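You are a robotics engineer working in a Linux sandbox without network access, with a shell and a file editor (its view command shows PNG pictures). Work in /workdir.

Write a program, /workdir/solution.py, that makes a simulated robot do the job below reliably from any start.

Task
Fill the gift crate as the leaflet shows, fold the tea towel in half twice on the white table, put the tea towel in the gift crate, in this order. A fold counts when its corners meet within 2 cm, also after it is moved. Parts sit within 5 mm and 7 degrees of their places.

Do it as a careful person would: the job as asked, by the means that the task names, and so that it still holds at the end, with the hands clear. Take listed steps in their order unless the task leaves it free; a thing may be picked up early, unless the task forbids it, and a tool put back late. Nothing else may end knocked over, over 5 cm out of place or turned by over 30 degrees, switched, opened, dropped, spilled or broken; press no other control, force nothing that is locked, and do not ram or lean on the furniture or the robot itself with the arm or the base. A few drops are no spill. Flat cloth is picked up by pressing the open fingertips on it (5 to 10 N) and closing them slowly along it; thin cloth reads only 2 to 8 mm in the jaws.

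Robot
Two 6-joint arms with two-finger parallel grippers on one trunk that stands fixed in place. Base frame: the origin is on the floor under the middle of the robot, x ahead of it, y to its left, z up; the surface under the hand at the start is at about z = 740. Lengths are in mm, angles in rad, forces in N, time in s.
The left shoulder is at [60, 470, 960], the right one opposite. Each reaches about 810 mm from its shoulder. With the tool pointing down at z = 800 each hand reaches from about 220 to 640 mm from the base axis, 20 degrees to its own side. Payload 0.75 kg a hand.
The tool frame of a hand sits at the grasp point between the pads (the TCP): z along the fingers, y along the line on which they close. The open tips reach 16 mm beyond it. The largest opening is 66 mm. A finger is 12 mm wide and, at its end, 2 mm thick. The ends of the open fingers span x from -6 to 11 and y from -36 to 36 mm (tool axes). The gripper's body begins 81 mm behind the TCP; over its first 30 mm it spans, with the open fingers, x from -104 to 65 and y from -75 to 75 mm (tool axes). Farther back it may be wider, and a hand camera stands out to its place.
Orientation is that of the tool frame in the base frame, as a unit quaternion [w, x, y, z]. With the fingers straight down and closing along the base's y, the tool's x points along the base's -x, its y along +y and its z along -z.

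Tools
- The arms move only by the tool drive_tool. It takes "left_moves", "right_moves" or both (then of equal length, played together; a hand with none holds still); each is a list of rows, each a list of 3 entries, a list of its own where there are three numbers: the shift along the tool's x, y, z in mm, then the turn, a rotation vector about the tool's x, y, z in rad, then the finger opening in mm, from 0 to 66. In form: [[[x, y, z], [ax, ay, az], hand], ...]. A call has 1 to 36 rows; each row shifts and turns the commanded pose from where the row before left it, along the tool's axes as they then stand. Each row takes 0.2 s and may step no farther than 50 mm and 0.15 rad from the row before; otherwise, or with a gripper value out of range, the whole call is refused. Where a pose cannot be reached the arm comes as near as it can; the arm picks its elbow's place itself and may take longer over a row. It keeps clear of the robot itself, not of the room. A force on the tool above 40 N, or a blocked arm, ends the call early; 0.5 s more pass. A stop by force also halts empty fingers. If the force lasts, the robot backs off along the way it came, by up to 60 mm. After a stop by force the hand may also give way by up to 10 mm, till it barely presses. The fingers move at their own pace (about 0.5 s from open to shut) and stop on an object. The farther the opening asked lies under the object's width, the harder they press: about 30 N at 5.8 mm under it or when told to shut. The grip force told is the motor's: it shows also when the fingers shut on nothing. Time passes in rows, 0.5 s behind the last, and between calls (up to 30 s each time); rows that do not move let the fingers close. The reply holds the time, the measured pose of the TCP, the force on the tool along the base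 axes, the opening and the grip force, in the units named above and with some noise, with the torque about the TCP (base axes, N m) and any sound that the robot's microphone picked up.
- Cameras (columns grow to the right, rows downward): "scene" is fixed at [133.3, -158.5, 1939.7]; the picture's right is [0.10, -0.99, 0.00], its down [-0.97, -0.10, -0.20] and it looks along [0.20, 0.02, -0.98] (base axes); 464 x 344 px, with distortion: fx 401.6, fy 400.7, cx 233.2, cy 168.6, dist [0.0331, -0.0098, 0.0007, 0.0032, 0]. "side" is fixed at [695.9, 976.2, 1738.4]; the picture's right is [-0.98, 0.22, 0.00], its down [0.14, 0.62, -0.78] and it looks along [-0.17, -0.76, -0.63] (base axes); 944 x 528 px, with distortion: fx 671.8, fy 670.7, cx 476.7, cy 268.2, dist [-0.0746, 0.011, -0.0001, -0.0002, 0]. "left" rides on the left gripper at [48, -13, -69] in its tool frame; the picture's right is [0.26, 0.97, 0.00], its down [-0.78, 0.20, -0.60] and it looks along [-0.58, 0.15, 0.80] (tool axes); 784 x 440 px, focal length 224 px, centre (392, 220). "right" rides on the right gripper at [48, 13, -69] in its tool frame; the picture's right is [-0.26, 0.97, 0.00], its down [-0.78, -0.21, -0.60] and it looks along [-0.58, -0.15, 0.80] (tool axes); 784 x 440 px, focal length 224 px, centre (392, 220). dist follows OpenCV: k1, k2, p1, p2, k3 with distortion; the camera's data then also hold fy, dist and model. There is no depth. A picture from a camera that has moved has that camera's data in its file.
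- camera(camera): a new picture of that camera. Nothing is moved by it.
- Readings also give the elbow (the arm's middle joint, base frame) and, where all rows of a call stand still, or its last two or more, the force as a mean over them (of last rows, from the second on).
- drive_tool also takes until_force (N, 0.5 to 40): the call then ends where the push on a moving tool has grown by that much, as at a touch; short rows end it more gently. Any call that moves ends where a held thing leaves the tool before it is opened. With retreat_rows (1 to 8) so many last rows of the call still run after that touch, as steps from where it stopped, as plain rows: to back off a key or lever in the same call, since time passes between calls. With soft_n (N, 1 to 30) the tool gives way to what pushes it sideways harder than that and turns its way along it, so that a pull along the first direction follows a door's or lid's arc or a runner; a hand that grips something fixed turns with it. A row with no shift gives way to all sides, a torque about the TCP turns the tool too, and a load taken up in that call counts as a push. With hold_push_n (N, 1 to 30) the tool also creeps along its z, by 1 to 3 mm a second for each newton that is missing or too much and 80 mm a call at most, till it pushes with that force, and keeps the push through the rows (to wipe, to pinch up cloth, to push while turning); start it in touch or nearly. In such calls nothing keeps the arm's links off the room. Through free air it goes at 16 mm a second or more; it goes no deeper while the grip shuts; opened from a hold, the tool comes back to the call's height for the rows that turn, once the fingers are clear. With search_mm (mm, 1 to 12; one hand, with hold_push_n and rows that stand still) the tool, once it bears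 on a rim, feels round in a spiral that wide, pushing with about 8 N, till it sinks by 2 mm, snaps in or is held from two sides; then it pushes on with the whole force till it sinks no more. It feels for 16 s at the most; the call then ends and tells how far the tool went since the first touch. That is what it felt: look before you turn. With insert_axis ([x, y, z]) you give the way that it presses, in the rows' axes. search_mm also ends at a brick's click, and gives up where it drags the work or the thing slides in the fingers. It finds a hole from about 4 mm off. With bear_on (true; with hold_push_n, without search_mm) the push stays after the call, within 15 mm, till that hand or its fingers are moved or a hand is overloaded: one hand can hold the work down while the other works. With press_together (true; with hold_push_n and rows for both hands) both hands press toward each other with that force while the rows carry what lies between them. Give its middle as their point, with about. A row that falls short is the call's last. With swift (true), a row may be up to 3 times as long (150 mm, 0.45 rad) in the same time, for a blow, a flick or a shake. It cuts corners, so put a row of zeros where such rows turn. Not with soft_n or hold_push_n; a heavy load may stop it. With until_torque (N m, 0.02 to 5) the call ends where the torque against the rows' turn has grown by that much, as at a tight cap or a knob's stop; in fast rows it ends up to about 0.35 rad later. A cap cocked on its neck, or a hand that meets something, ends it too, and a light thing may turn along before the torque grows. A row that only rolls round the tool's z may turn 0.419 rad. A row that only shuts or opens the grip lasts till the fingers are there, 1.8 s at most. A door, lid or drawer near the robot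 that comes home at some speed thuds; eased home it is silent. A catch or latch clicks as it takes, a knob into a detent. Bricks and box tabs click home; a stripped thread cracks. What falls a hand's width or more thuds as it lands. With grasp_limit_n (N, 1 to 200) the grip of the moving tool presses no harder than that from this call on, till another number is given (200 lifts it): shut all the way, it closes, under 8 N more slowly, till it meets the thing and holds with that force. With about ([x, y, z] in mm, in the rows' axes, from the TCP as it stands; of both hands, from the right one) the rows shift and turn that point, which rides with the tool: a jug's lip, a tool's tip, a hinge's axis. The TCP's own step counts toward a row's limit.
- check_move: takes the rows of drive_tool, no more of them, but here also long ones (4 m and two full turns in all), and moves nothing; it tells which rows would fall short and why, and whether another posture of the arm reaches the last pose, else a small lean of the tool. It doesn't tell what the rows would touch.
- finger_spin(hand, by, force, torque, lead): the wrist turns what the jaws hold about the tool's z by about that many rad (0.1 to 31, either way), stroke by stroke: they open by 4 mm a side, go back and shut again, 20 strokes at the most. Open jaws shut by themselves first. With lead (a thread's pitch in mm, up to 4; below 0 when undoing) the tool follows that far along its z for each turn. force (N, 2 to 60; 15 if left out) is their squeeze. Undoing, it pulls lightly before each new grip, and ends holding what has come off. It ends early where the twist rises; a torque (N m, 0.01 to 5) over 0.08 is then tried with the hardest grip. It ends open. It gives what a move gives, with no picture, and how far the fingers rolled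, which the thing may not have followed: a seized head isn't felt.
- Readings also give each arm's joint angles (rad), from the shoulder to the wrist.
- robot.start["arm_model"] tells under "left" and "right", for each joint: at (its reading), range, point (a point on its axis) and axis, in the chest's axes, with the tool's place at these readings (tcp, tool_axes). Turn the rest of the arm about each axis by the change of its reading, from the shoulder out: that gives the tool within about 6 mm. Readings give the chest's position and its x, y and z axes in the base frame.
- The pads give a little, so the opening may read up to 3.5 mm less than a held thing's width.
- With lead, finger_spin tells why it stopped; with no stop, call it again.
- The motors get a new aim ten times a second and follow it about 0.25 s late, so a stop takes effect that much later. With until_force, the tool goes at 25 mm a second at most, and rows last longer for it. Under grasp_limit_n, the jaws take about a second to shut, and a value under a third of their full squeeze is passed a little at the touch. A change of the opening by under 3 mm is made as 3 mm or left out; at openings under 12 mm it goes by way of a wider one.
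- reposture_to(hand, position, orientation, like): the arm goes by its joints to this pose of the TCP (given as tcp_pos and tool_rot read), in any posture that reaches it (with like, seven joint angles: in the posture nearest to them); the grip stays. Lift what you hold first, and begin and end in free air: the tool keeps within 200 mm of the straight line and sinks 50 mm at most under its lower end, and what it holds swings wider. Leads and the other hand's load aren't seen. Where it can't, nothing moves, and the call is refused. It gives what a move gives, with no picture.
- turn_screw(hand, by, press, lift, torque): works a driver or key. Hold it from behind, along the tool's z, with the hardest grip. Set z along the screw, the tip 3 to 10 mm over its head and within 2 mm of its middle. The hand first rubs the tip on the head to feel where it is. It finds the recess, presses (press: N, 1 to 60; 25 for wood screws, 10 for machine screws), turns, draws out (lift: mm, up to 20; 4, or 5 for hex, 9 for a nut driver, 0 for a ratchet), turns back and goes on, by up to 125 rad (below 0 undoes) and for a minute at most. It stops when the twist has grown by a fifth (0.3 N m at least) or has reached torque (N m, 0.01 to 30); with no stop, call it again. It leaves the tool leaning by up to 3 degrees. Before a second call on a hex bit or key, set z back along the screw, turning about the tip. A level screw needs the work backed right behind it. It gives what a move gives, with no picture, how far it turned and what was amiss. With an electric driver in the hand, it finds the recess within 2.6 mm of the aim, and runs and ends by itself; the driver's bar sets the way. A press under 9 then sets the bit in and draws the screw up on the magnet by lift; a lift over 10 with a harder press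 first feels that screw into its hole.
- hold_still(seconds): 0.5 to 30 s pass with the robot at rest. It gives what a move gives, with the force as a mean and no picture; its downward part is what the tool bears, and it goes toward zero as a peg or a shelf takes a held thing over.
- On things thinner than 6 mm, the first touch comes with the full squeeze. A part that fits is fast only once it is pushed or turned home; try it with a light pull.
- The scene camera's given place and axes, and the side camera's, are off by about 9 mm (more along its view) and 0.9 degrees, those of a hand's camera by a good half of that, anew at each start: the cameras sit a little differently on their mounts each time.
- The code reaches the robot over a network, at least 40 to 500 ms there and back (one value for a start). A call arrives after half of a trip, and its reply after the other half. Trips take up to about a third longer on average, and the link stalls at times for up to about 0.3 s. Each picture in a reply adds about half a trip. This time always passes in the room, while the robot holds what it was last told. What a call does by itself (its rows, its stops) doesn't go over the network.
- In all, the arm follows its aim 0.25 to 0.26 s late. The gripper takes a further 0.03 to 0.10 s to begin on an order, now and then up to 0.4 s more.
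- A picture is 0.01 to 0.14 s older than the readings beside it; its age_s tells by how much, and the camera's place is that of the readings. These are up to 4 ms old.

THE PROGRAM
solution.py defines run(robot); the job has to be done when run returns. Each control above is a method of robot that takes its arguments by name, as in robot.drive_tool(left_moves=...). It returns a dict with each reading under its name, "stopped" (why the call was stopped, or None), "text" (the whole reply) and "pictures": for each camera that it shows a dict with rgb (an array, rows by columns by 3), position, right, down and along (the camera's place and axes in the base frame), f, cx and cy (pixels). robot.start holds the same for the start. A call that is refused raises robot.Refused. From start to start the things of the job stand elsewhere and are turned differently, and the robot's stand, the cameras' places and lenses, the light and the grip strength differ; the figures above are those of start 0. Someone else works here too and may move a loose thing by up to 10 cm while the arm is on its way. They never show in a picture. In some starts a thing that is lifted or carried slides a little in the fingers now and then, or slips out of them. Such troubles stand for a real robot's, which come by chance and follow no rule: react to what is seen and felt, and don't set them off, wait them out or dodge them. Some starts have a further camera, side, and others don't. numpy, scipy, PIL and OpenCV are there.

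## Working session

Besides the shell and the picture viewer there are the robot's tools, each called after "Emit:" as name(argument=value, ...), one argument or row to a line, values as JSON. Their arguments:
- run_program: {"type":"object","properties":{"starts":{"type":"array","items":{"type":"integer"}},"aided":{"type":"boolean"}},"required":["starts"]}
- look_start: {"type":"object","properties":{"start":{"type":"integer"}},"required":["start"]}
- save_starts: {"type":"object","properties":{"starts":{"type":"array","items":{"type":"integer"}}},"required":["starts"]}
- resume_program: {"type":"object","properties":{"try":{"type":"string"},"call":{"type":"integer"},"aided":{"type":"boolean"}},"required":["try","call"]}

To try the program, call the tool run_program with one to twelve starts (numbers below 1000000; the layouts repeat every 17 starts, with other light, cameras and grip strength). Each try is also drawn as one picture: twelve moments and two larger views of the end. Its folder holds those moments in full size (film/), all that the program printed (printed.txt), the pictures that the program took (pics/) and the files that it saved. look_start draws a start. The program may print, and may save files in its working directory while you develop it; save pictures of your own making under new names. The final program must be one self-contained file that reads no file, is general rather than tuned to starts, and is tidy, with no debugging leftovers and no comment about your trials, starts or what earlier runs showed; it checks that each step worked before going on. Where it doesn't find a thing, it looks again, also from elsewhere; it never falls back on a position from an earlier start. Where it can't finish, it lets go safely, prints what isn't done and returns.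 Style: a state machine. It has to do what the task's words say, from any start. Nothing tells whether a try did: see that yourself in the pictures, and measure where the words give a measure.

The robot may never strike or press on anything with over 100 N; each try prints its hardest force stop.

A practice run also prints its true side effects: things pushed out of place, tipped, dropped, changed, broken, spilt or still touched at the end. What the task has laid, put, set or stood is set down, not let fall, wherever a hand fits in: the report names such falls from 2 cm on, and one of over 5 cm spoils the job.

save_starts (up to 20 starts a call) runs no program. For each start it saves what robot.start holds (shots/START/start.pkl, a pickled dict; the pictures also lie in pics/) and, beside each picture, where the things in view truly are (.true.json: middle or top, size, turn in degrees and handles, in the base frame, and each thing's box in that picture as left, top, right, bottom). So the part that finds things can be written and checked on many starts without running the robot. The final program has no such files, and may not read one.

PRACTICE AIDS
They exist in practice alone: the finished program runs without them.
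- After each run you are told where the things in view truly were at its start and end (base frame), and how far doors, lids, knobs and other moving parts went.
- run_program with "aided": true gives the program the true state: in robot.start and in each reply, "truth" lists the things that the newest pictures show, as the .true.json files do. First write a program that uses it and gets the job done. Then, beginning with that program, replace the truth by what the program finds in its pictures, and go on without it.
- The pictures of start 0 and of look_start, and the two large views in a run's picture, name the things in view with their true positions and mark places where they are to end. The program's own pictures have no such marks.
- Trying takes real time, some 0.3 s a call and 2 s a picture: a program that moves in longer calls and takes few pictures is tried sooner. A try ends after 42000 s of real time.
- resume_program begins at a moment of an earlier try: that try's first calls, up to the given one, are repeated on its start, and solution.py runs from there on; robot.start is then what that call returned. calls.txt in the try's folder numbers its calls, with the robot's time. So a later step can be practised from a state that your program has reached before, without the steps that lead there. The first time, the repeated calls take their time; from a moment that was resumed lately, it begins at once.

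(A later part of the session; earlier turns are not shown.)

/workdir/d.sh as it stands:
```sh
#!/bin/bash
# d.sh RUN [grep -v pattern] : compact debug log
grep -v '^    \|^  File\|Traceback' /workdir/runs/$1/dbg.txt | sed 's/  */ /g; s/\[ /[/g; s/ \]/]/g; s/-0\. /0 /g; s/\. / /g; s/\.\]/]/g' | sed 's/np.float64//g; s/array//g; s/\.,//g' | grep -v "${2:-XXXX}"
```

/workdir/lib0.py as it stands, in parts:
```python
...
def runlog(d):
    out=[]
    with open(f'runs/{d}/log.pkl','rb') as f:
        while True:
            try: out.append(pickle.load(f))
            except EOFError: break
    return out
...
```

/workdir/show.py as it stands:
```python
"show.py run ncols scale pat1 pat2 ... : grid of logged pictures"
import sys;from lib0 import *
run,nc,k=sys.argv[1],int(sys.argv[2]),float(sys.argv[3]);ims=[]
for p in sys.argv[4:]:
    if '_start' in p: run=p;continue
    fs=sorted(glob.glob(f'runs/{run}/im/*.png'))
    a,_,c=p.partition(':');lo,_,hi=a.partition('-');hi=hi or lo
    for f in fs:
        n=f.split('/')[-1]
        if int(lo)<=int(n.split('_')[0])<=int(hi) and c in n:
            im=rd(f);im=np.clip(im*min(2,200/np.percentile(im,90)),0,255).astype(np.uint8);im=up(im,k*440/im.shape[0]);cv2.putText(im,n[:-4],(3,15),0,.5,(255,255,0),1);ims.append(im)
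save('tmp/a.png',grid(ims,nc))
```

View /workdir/tmp/a.png

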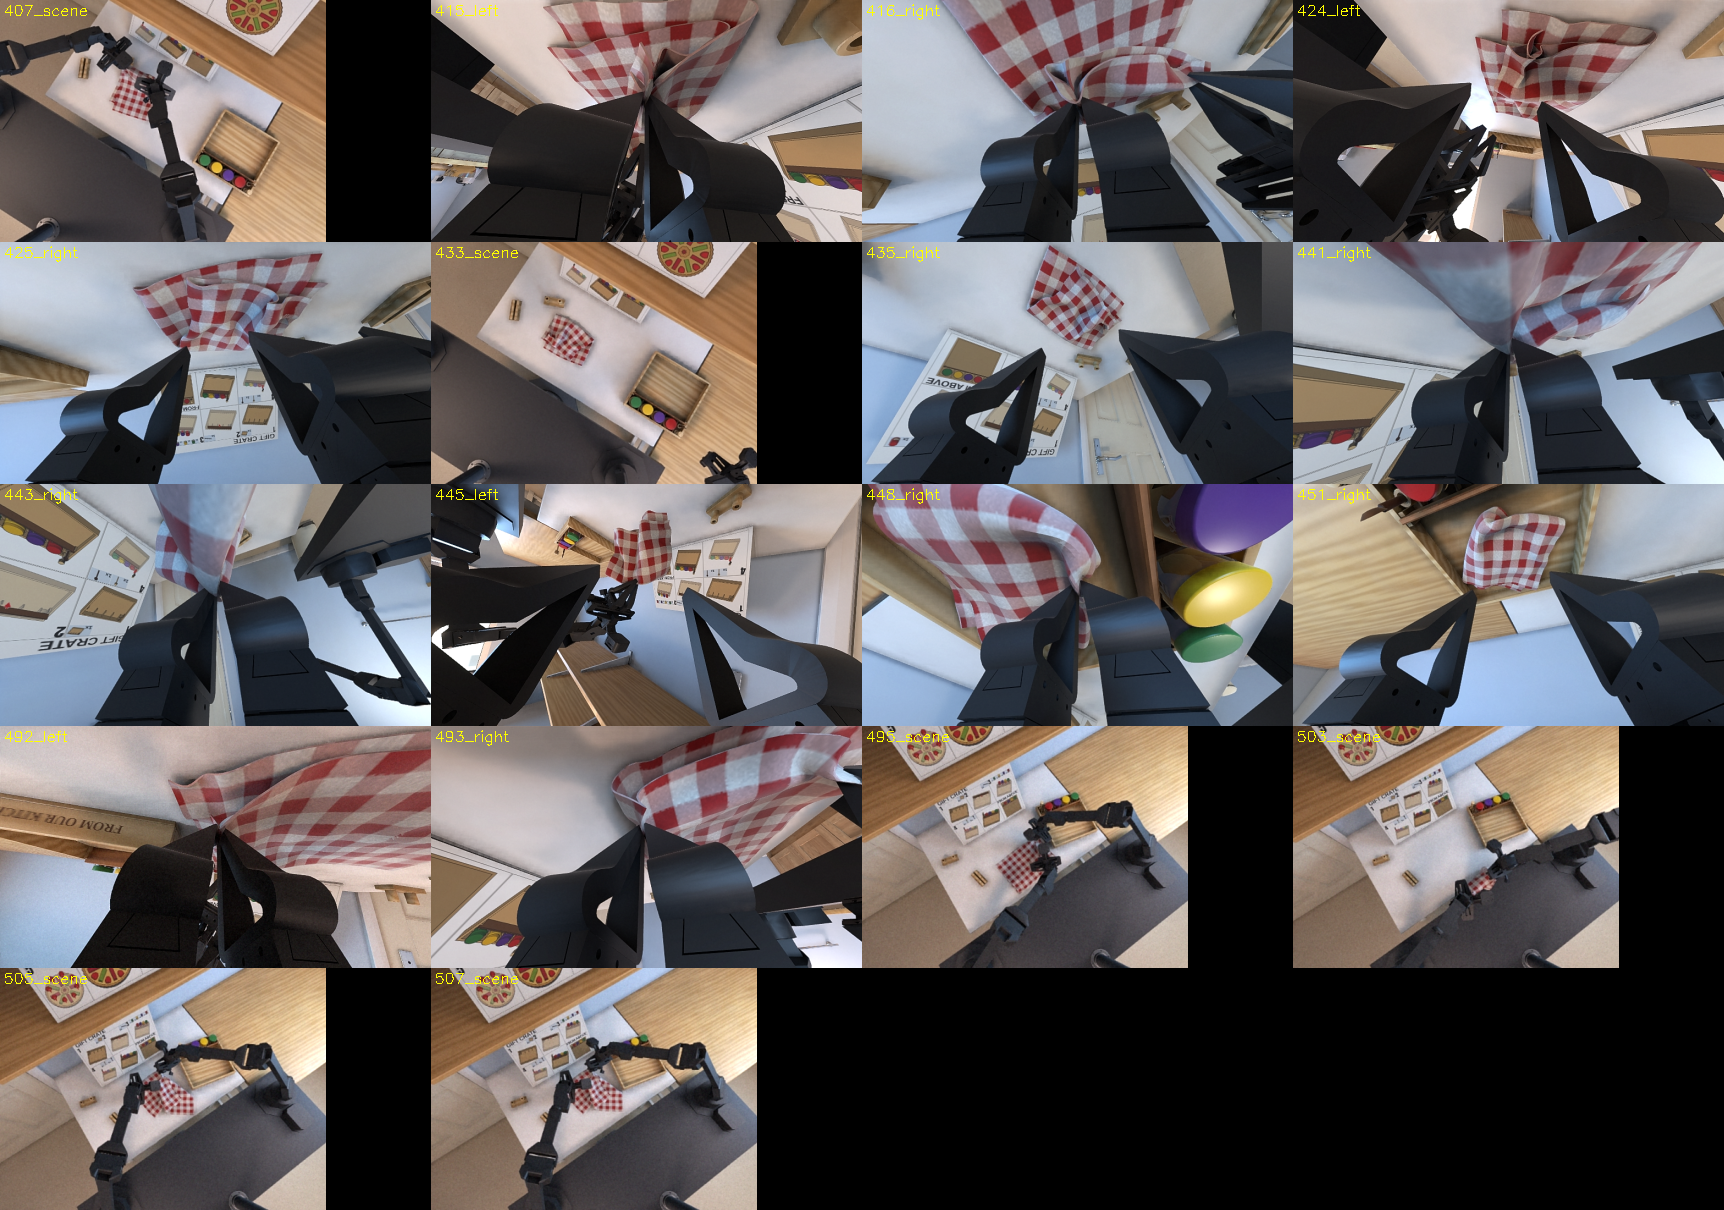

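```bash
cd /workdir
./d.sh 021_start74 | grep TRIAL | cut -c1-200; for s in 104 105 106; do echo "--- $s"; ./d.sh 022_start$s ' off \|route\|drew\|== \|pressed' | sed -n '/site/,$p' | cut -c1-150; done; tail -8 runs/022_start117/dbg.txt | cut -c1-200
```

```text
[164 270s] TRIAL right ('push', 60, 39, 21, 8) 0 lean 34 gap 35.83 13.9 3.2 [14 7 3] width 3.3 z [5 29]
[172 282s] TRIAL left ('pinch', 18, 21, 21, 18) 0 lean 21 gap 26.19 0.0 18.7 [4 2 1] width 0.0 z [1 17]
[179 299s] TRIAL right ('pinch', 60, 39, 21, 7) 0 lean 41 gap 25.16 5.6 8.5 [-3 7 2] width 5.0 z [10 41]
[186 316s] TRIAL left ('pinch', 60, 16, 21, 10) 0 lean 21 gap 21.19 5.3 10.6 [0 -7 -0] width 3.3 z [26 42]
[193 332s] TRIAL right ('pinch', 30, 24, 21, 7) 0 lean 41 gap 45.62 0.0 11.7 [2 2 3] width 0.0 z [5 14]
[200 345s] TRIAL left ('pinch', 60, 39, 21, 18) 0 lean 28 gap 23.45 4.0 15.8 [4 1 0] width 3.6 z [44 47]
[202 349s] TRIAL trouble the hands cannot get there
[207 362s] TRIAL left ('pinch', 30, 24, 21, 18) 0 lean 21 gap 16.64 6.6 18.4 [2 -1 0] width 4.0 z [30 42]
--- 104
[259 543s] site [302 30 740] 51.26 84.0
[263 550s] pinch ('left', ([330 17 743]), 0, 21)
[269 561s] lifted [2.9] [575 42 741] [488 91 741] [310 3 760] [414 22 759]
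[279 579s] lowest [410 5 961] 10.14 true [2 14 -23]
[282 584s] caught 1.7 [413 18 937] [381 63 1013] [340 51 1309] [341 23 1164]
[287 593s] stretch 436.54 [1 2 1 1 3] [3.8 -2.1 1.3] [4.1 3.9 -0.3] [361 -175 1055] [373 -36 889] [333 275 1047] [366 172 897]
[293 606s] laid 188.37 93.84 -44.0
[297 613s] corner left True [327 18] 9 3 true [3 4 1]
[297 613s] pinch ('left', ([356 22 743]), -36, 14)
[300 622s] STOP stopped in row 9 (left hand): the held thing left the tool; the commanded pose is now the measured one
[303 626s] lifted [2.1] [494 -109 824] [342 18 771] [438 239 743] [370 224 741]
[306 634s] stretch 236.57 [-2 1 12] [3.4 -7.4 2.4] [4.3 7.4 2.4] [391 -90 1117] [384 165 1110] [386 173 749] [393 -101 761]
[312 648s] laid 278.0 162.29 -23.0
[312 648s] corner None True [333 176] -50 12 true [-9 5 1]
[312 648s] corner None True [328 -108] 44 10 true [0 -2 1]
[316 655s] corner left True [323 177] -46 3 true [1 4 1]
[318 657s] corner right True [322 -112] 43 8 true [6 2 1]
[318 657s] pinch ('left', ([344 156 742]), -90, 7) ('right', ([343 -91 743]), 90, 14)
[323 668s] STOP stopped in row 10 (right hand): the held thing left the tool; the commanded pose is now the measured one
[327 675s] lifted [1.9, 2.7] [473 -88 750] [487 169 742] [341 176 783] [333 -100 774]
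[334 694s] laid 278.0 162.29 -17.0
[334 694s] corner None True [319 164] -44 7 true [0 6 1]
[334 694s] corner None True [322 -122] 43 7 true [4 0 1]
[336 699s] corner left False [315 156] -35 6 true [4 14 1]
[337 699s] corner right False [323 -126] 48 3 true [3 4 1]
[337 699s] meet (([340 143 742]), -89, 7) (([342 -101 743]), 91, 14) 0.0
[346 711s] FOLDED [316 -121 741] [307 169 742] [308 166 746] [316 -116 743] [5, 5, 290, 282, 287, 285]
[354 725s] sides [213.18951416015625, 299.0408630371094]
[356 728s] corner right True [313 -125] 48 3 true [3 4 1]
[358 731s] corner right True [518 -120] 136 2 true [-202 -1 1]
[358 731s] pinch ('left', ([338 -98 744]), -11, 48) ('right', ([491 -95 743]), 91, 28)
[366 748s] lifted [2.1, 6.3] [333 -132 741] [302 157 742] [299 151 744] [335 -102 750]
[368 752s] left behind 0
[378 776s] laid 224.0 111.58 -5.0
[378 776s] corner None True [361 136] -47 9 true [0 12 2]
[378 776s] corner None True [298 -19] 8 8 true [1 6 1]
[380 780s] corner left False [338 144] -41 2 true [1 3 2]
[381 780s] meet (([375 102 743]), -124, 28) (([332 -5 744]), -11, 34) 0.0
[390 794s] FOLDED [418 -52 744] [299 -34 741] [346 142 742] [371 136 744] [193, 182, 120, 25, 206, 184]
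[398 809s] sides [172.0288543701172, 269.83819580078125]
[398 809s] TROUBLE SECOND_FOLD the fold is not even
[409 824s] pinch ('left', ([457 121 743]), 0, 21)
[415 840s] lifted [2.1] [422 -44 744] [302 -29 741] [357 150 741] [379 159 741]
[425 860s] lowest [360 42 947] 16.91 true [29 36 -11]
[433 870s] lowest [358 43 949] 16.0 true [31 35 -11]
[441 882s] lowest [358 43 950] 16.31 true [30 36 -11]
[449 893s] lowest [358 44 951] 16.55 true [30 35 -11]
[449 893s] TROUBLE TAKE_DIAGONAL the fingers do not catch it
--- 105
[270 525s] site [305 100 740] 135.0 96.0
[274 530s] pinch ('left', ([302 131 743]), -131, 14)
[279 546s] lifted [3.2] [532 178 741] [452 222 741] [300 106 781] [382 197 770]
[289 564s] lowest [377 96 893] 3.4 true [5 20 -25]
[292 572s] caught 2.0 [379 111 867] [391 58 959] [365 60 1356] [400 60 1109]
[295 578s] stretch 434.03 [1 3 5] [3.9 -4.8 1.1] [4.9 5 0.7] [357 -172 1054] [331 -21 892] [372 266 1089] [298 145 890]
[298 586s] STOP left hand out of reach, approached as far as the arm can: row 4 (row 4: the arm would meet the robot's body; short by 17.0 mm and 0.03
[300 588s] TROUBLE TAKE_EDGE it is out of reach
[309 606s] pinch ('left', ([354 189 742]), 0, 7)
[314 617s] lifted [4.4] [288 10 741] [402 -38 749] [343 102 743] [374 170 741]
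[324 635s] lowest [385 -16 1034] 2.3 true [9 -5 -17]
[327 638s] caught 1.6 [387 -8 1021] [375 5 1113] [335 -7 1247] [366 43 1211]
[333 647s] stretch 384.91 [-1 0 1 3 6 12] [3.4 -6.1 1.6] [4.7 7.2 -0.4] [354 -150 1070] [348 48 921] [326 215 970] [364 207 939]
[345 665s] lowest [396 62 941] 28.77 true [-7 8 -46]
[353 676s] lowest [394 63 940] 26.35 true [-4 7 -45]
[361 686s] lowest [395 63 939] 25.9 true [-6 7 -45]
[369 696s] lowest [394 63 940] 26.81 true [-5 7 -46]
[369 696s] TROUBLE TAKE_DIAGONAL the fingers do not catch it
--- 106
[305 522s] site [257 100 740] 75.95 78.0
[309 527s] pinch ('left', ([271 71 743]), 0, 21)
[314 536s] lifted [3.1] [495 97 741] [427 143 741] [241 60 755] [351 95 763]
[324 551s] lowest [399 7 968] 3.2 true [10 20 -26]
[327 555s] caught 0.0 [411 41 943] [393 56 1030] [340 53 1293] [373 95 1158]
[336 565s] lowest [389 6 974] 9.82 true [19 23 -31]
[339 569s] caught 1.6 [421 49 945] [397 65 1032] [340 54 1294] [379 96 1158]
[345 577s] stretch 433.71 [2 1 2 2 3 5] [2.9 -3.2 0.9] [4.1 3.8 0.4] [326 -170 1036] [353 -29 912] [332 279 1041] [373 186 896]
[348 584s] STOP left hand out of reach, approached as far as the arm can: row 4 (row 4: the arm would meet the robot's body; short by 11.0 mm and 0.01
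[350 586s] TROUBLE TAKE_EDGE it is out of reach
[359 603s] pinch ('left', ([289 138 742]), 0, 7)
[365 613s] lifted [3.6] [265 0 743] [329 -27 746] [254 134 760] [423 168 741]
[375 628s] lowest [355 0 984] 3.91 true [3 -6 -17]
[378 632s] caught 1.7 [353 16 968] [376 43 1055] [339 51 1298] [415 64 1191]
[384 640s] stretch 438.05 [-4 -3 -3 -2 -2 1] [3.4 -2.3 1.4] [4.7 3.3 1.2] [356 -167 1058] [356 28 874] [334 279 1038] [385 175 929]
[387 646s] STOP left hand out of reach, approached as far as the arm can: row 4 (row 4: the arm would meet the robot's body; short by 15.0 mm and 0.01
[389 648s] TROUBLE TAKE_EDGE it is out of reach
  File "solution.py", line 1646, in sight
    dbg('  sight', part.name, fit.count, fit.merit, g6(fit.x), 'err', err(part, fit.pose))  # DEV
                                                                      ~~~^^^^^^^^^^^^^^^^
  File "solution.py", line 2520, in err
    t = LOG.truth.get(NAMES[part.name])
                      ~~~~~^^^^^^^^^^^
KeyError: 'block'
```

```bash
cd /workdir && sed -i "s/LOG.truth.get(NAMES\[part.name\])/LOG.truth.get(NAMES.get(part.name))/g" exp/dev.py; python3 - <<'E'
from lib0 import *
for n,name,kw,r,t in runlog('022_start105'):
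    if n==298: print(r['text'][:900])
for n,name,kw,r,t in runlog('022_start111'):
    if n==383: print(r['text'][:700])
E
python3 show.py 022_start110 5 0.48 318-328 022_start104 419-425 022_start102 279-280 022_start105 339-345
```

```text
time_s: 585.6
left_tcp_pos: [192.4, 393.1, 978.2]
left_tool_rot: [0.384, 0.41, 0.799, -0.214]
left_force: [-2.0, -0.6, 2.8]
left_moment: [-0.08, 0.07, -0.14]
left_width: 3.0
left_grasp_force: 32.9
left_joint angles: [-0.881, -1.005, 0.0, 2.813, 0.86, 1.648, -1.904]
left_elbow: [-81.2, 299.0, 1171.1]
left hand out of reach, approached as far as the arm can: row 4 (row 4: the arm would meet the robot's body; short by 17.0 mm and 0.035 rad)
right_tcp_pos: [195.1, -34.3, 957.9]
right_tool_rot: [-0.21, 0.721, -0.631, -0.195]
right_force: [0.7, 0.8, 1.8]
right_moment: [-0.06, 0.09, 0.03]
right_width: 2.0
right_grasp_force: 6.5
right_joint angles: [1.169, 0.08, 0.0, 1.936, 0.4, 0.627, -0.801]
right_elbow: [93.0, -392.9, 1253.9]
left joints allow a turn about the tool's z of: [0.0, -0.349]
right joints allow a turn about the tool's z of: [3.84, -2.269]
chest position: [0.1, 0.2, 960.0]
chest axe
time_s: 729.3
left_tcp_pos: [283.1, -64.0, 766.4]
left_tool_rot: [0.322, 0.106, 0.94, -0.038]
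left_force: [0.0, -2.0, 13.7]
left_moment: [0.08, 0.01, 0.11]
left_width: 39.7
left_grasp_force: 0.1
left_joint angles: [1.368, 0.906, 0.0, 1.286, -0.845, 0.841, 1.693]
left_elbow: [115.1, 203.0, 1098.2]
left hand out of reach, approached as far as the arm can: row 7 (row 7: the arm would meet the robot's body; short by 4.0 mm and 0.0 rad)
right_tcp_pos: [436.7, -57.9, 762.2]
right_tool_rot: [0.137, -0.683, 0.703, 0.141]
right_force: [0.3, 0.3, 17.9]
right_moment: [-0.16, 0.51, 0.13]
right_width: 40.2
right_grasp_force: 1.7
right_joint angles: [0.728, 0.82, 0.0, 1.37, 0.443, 0.731, -1.115]
right_elb
```

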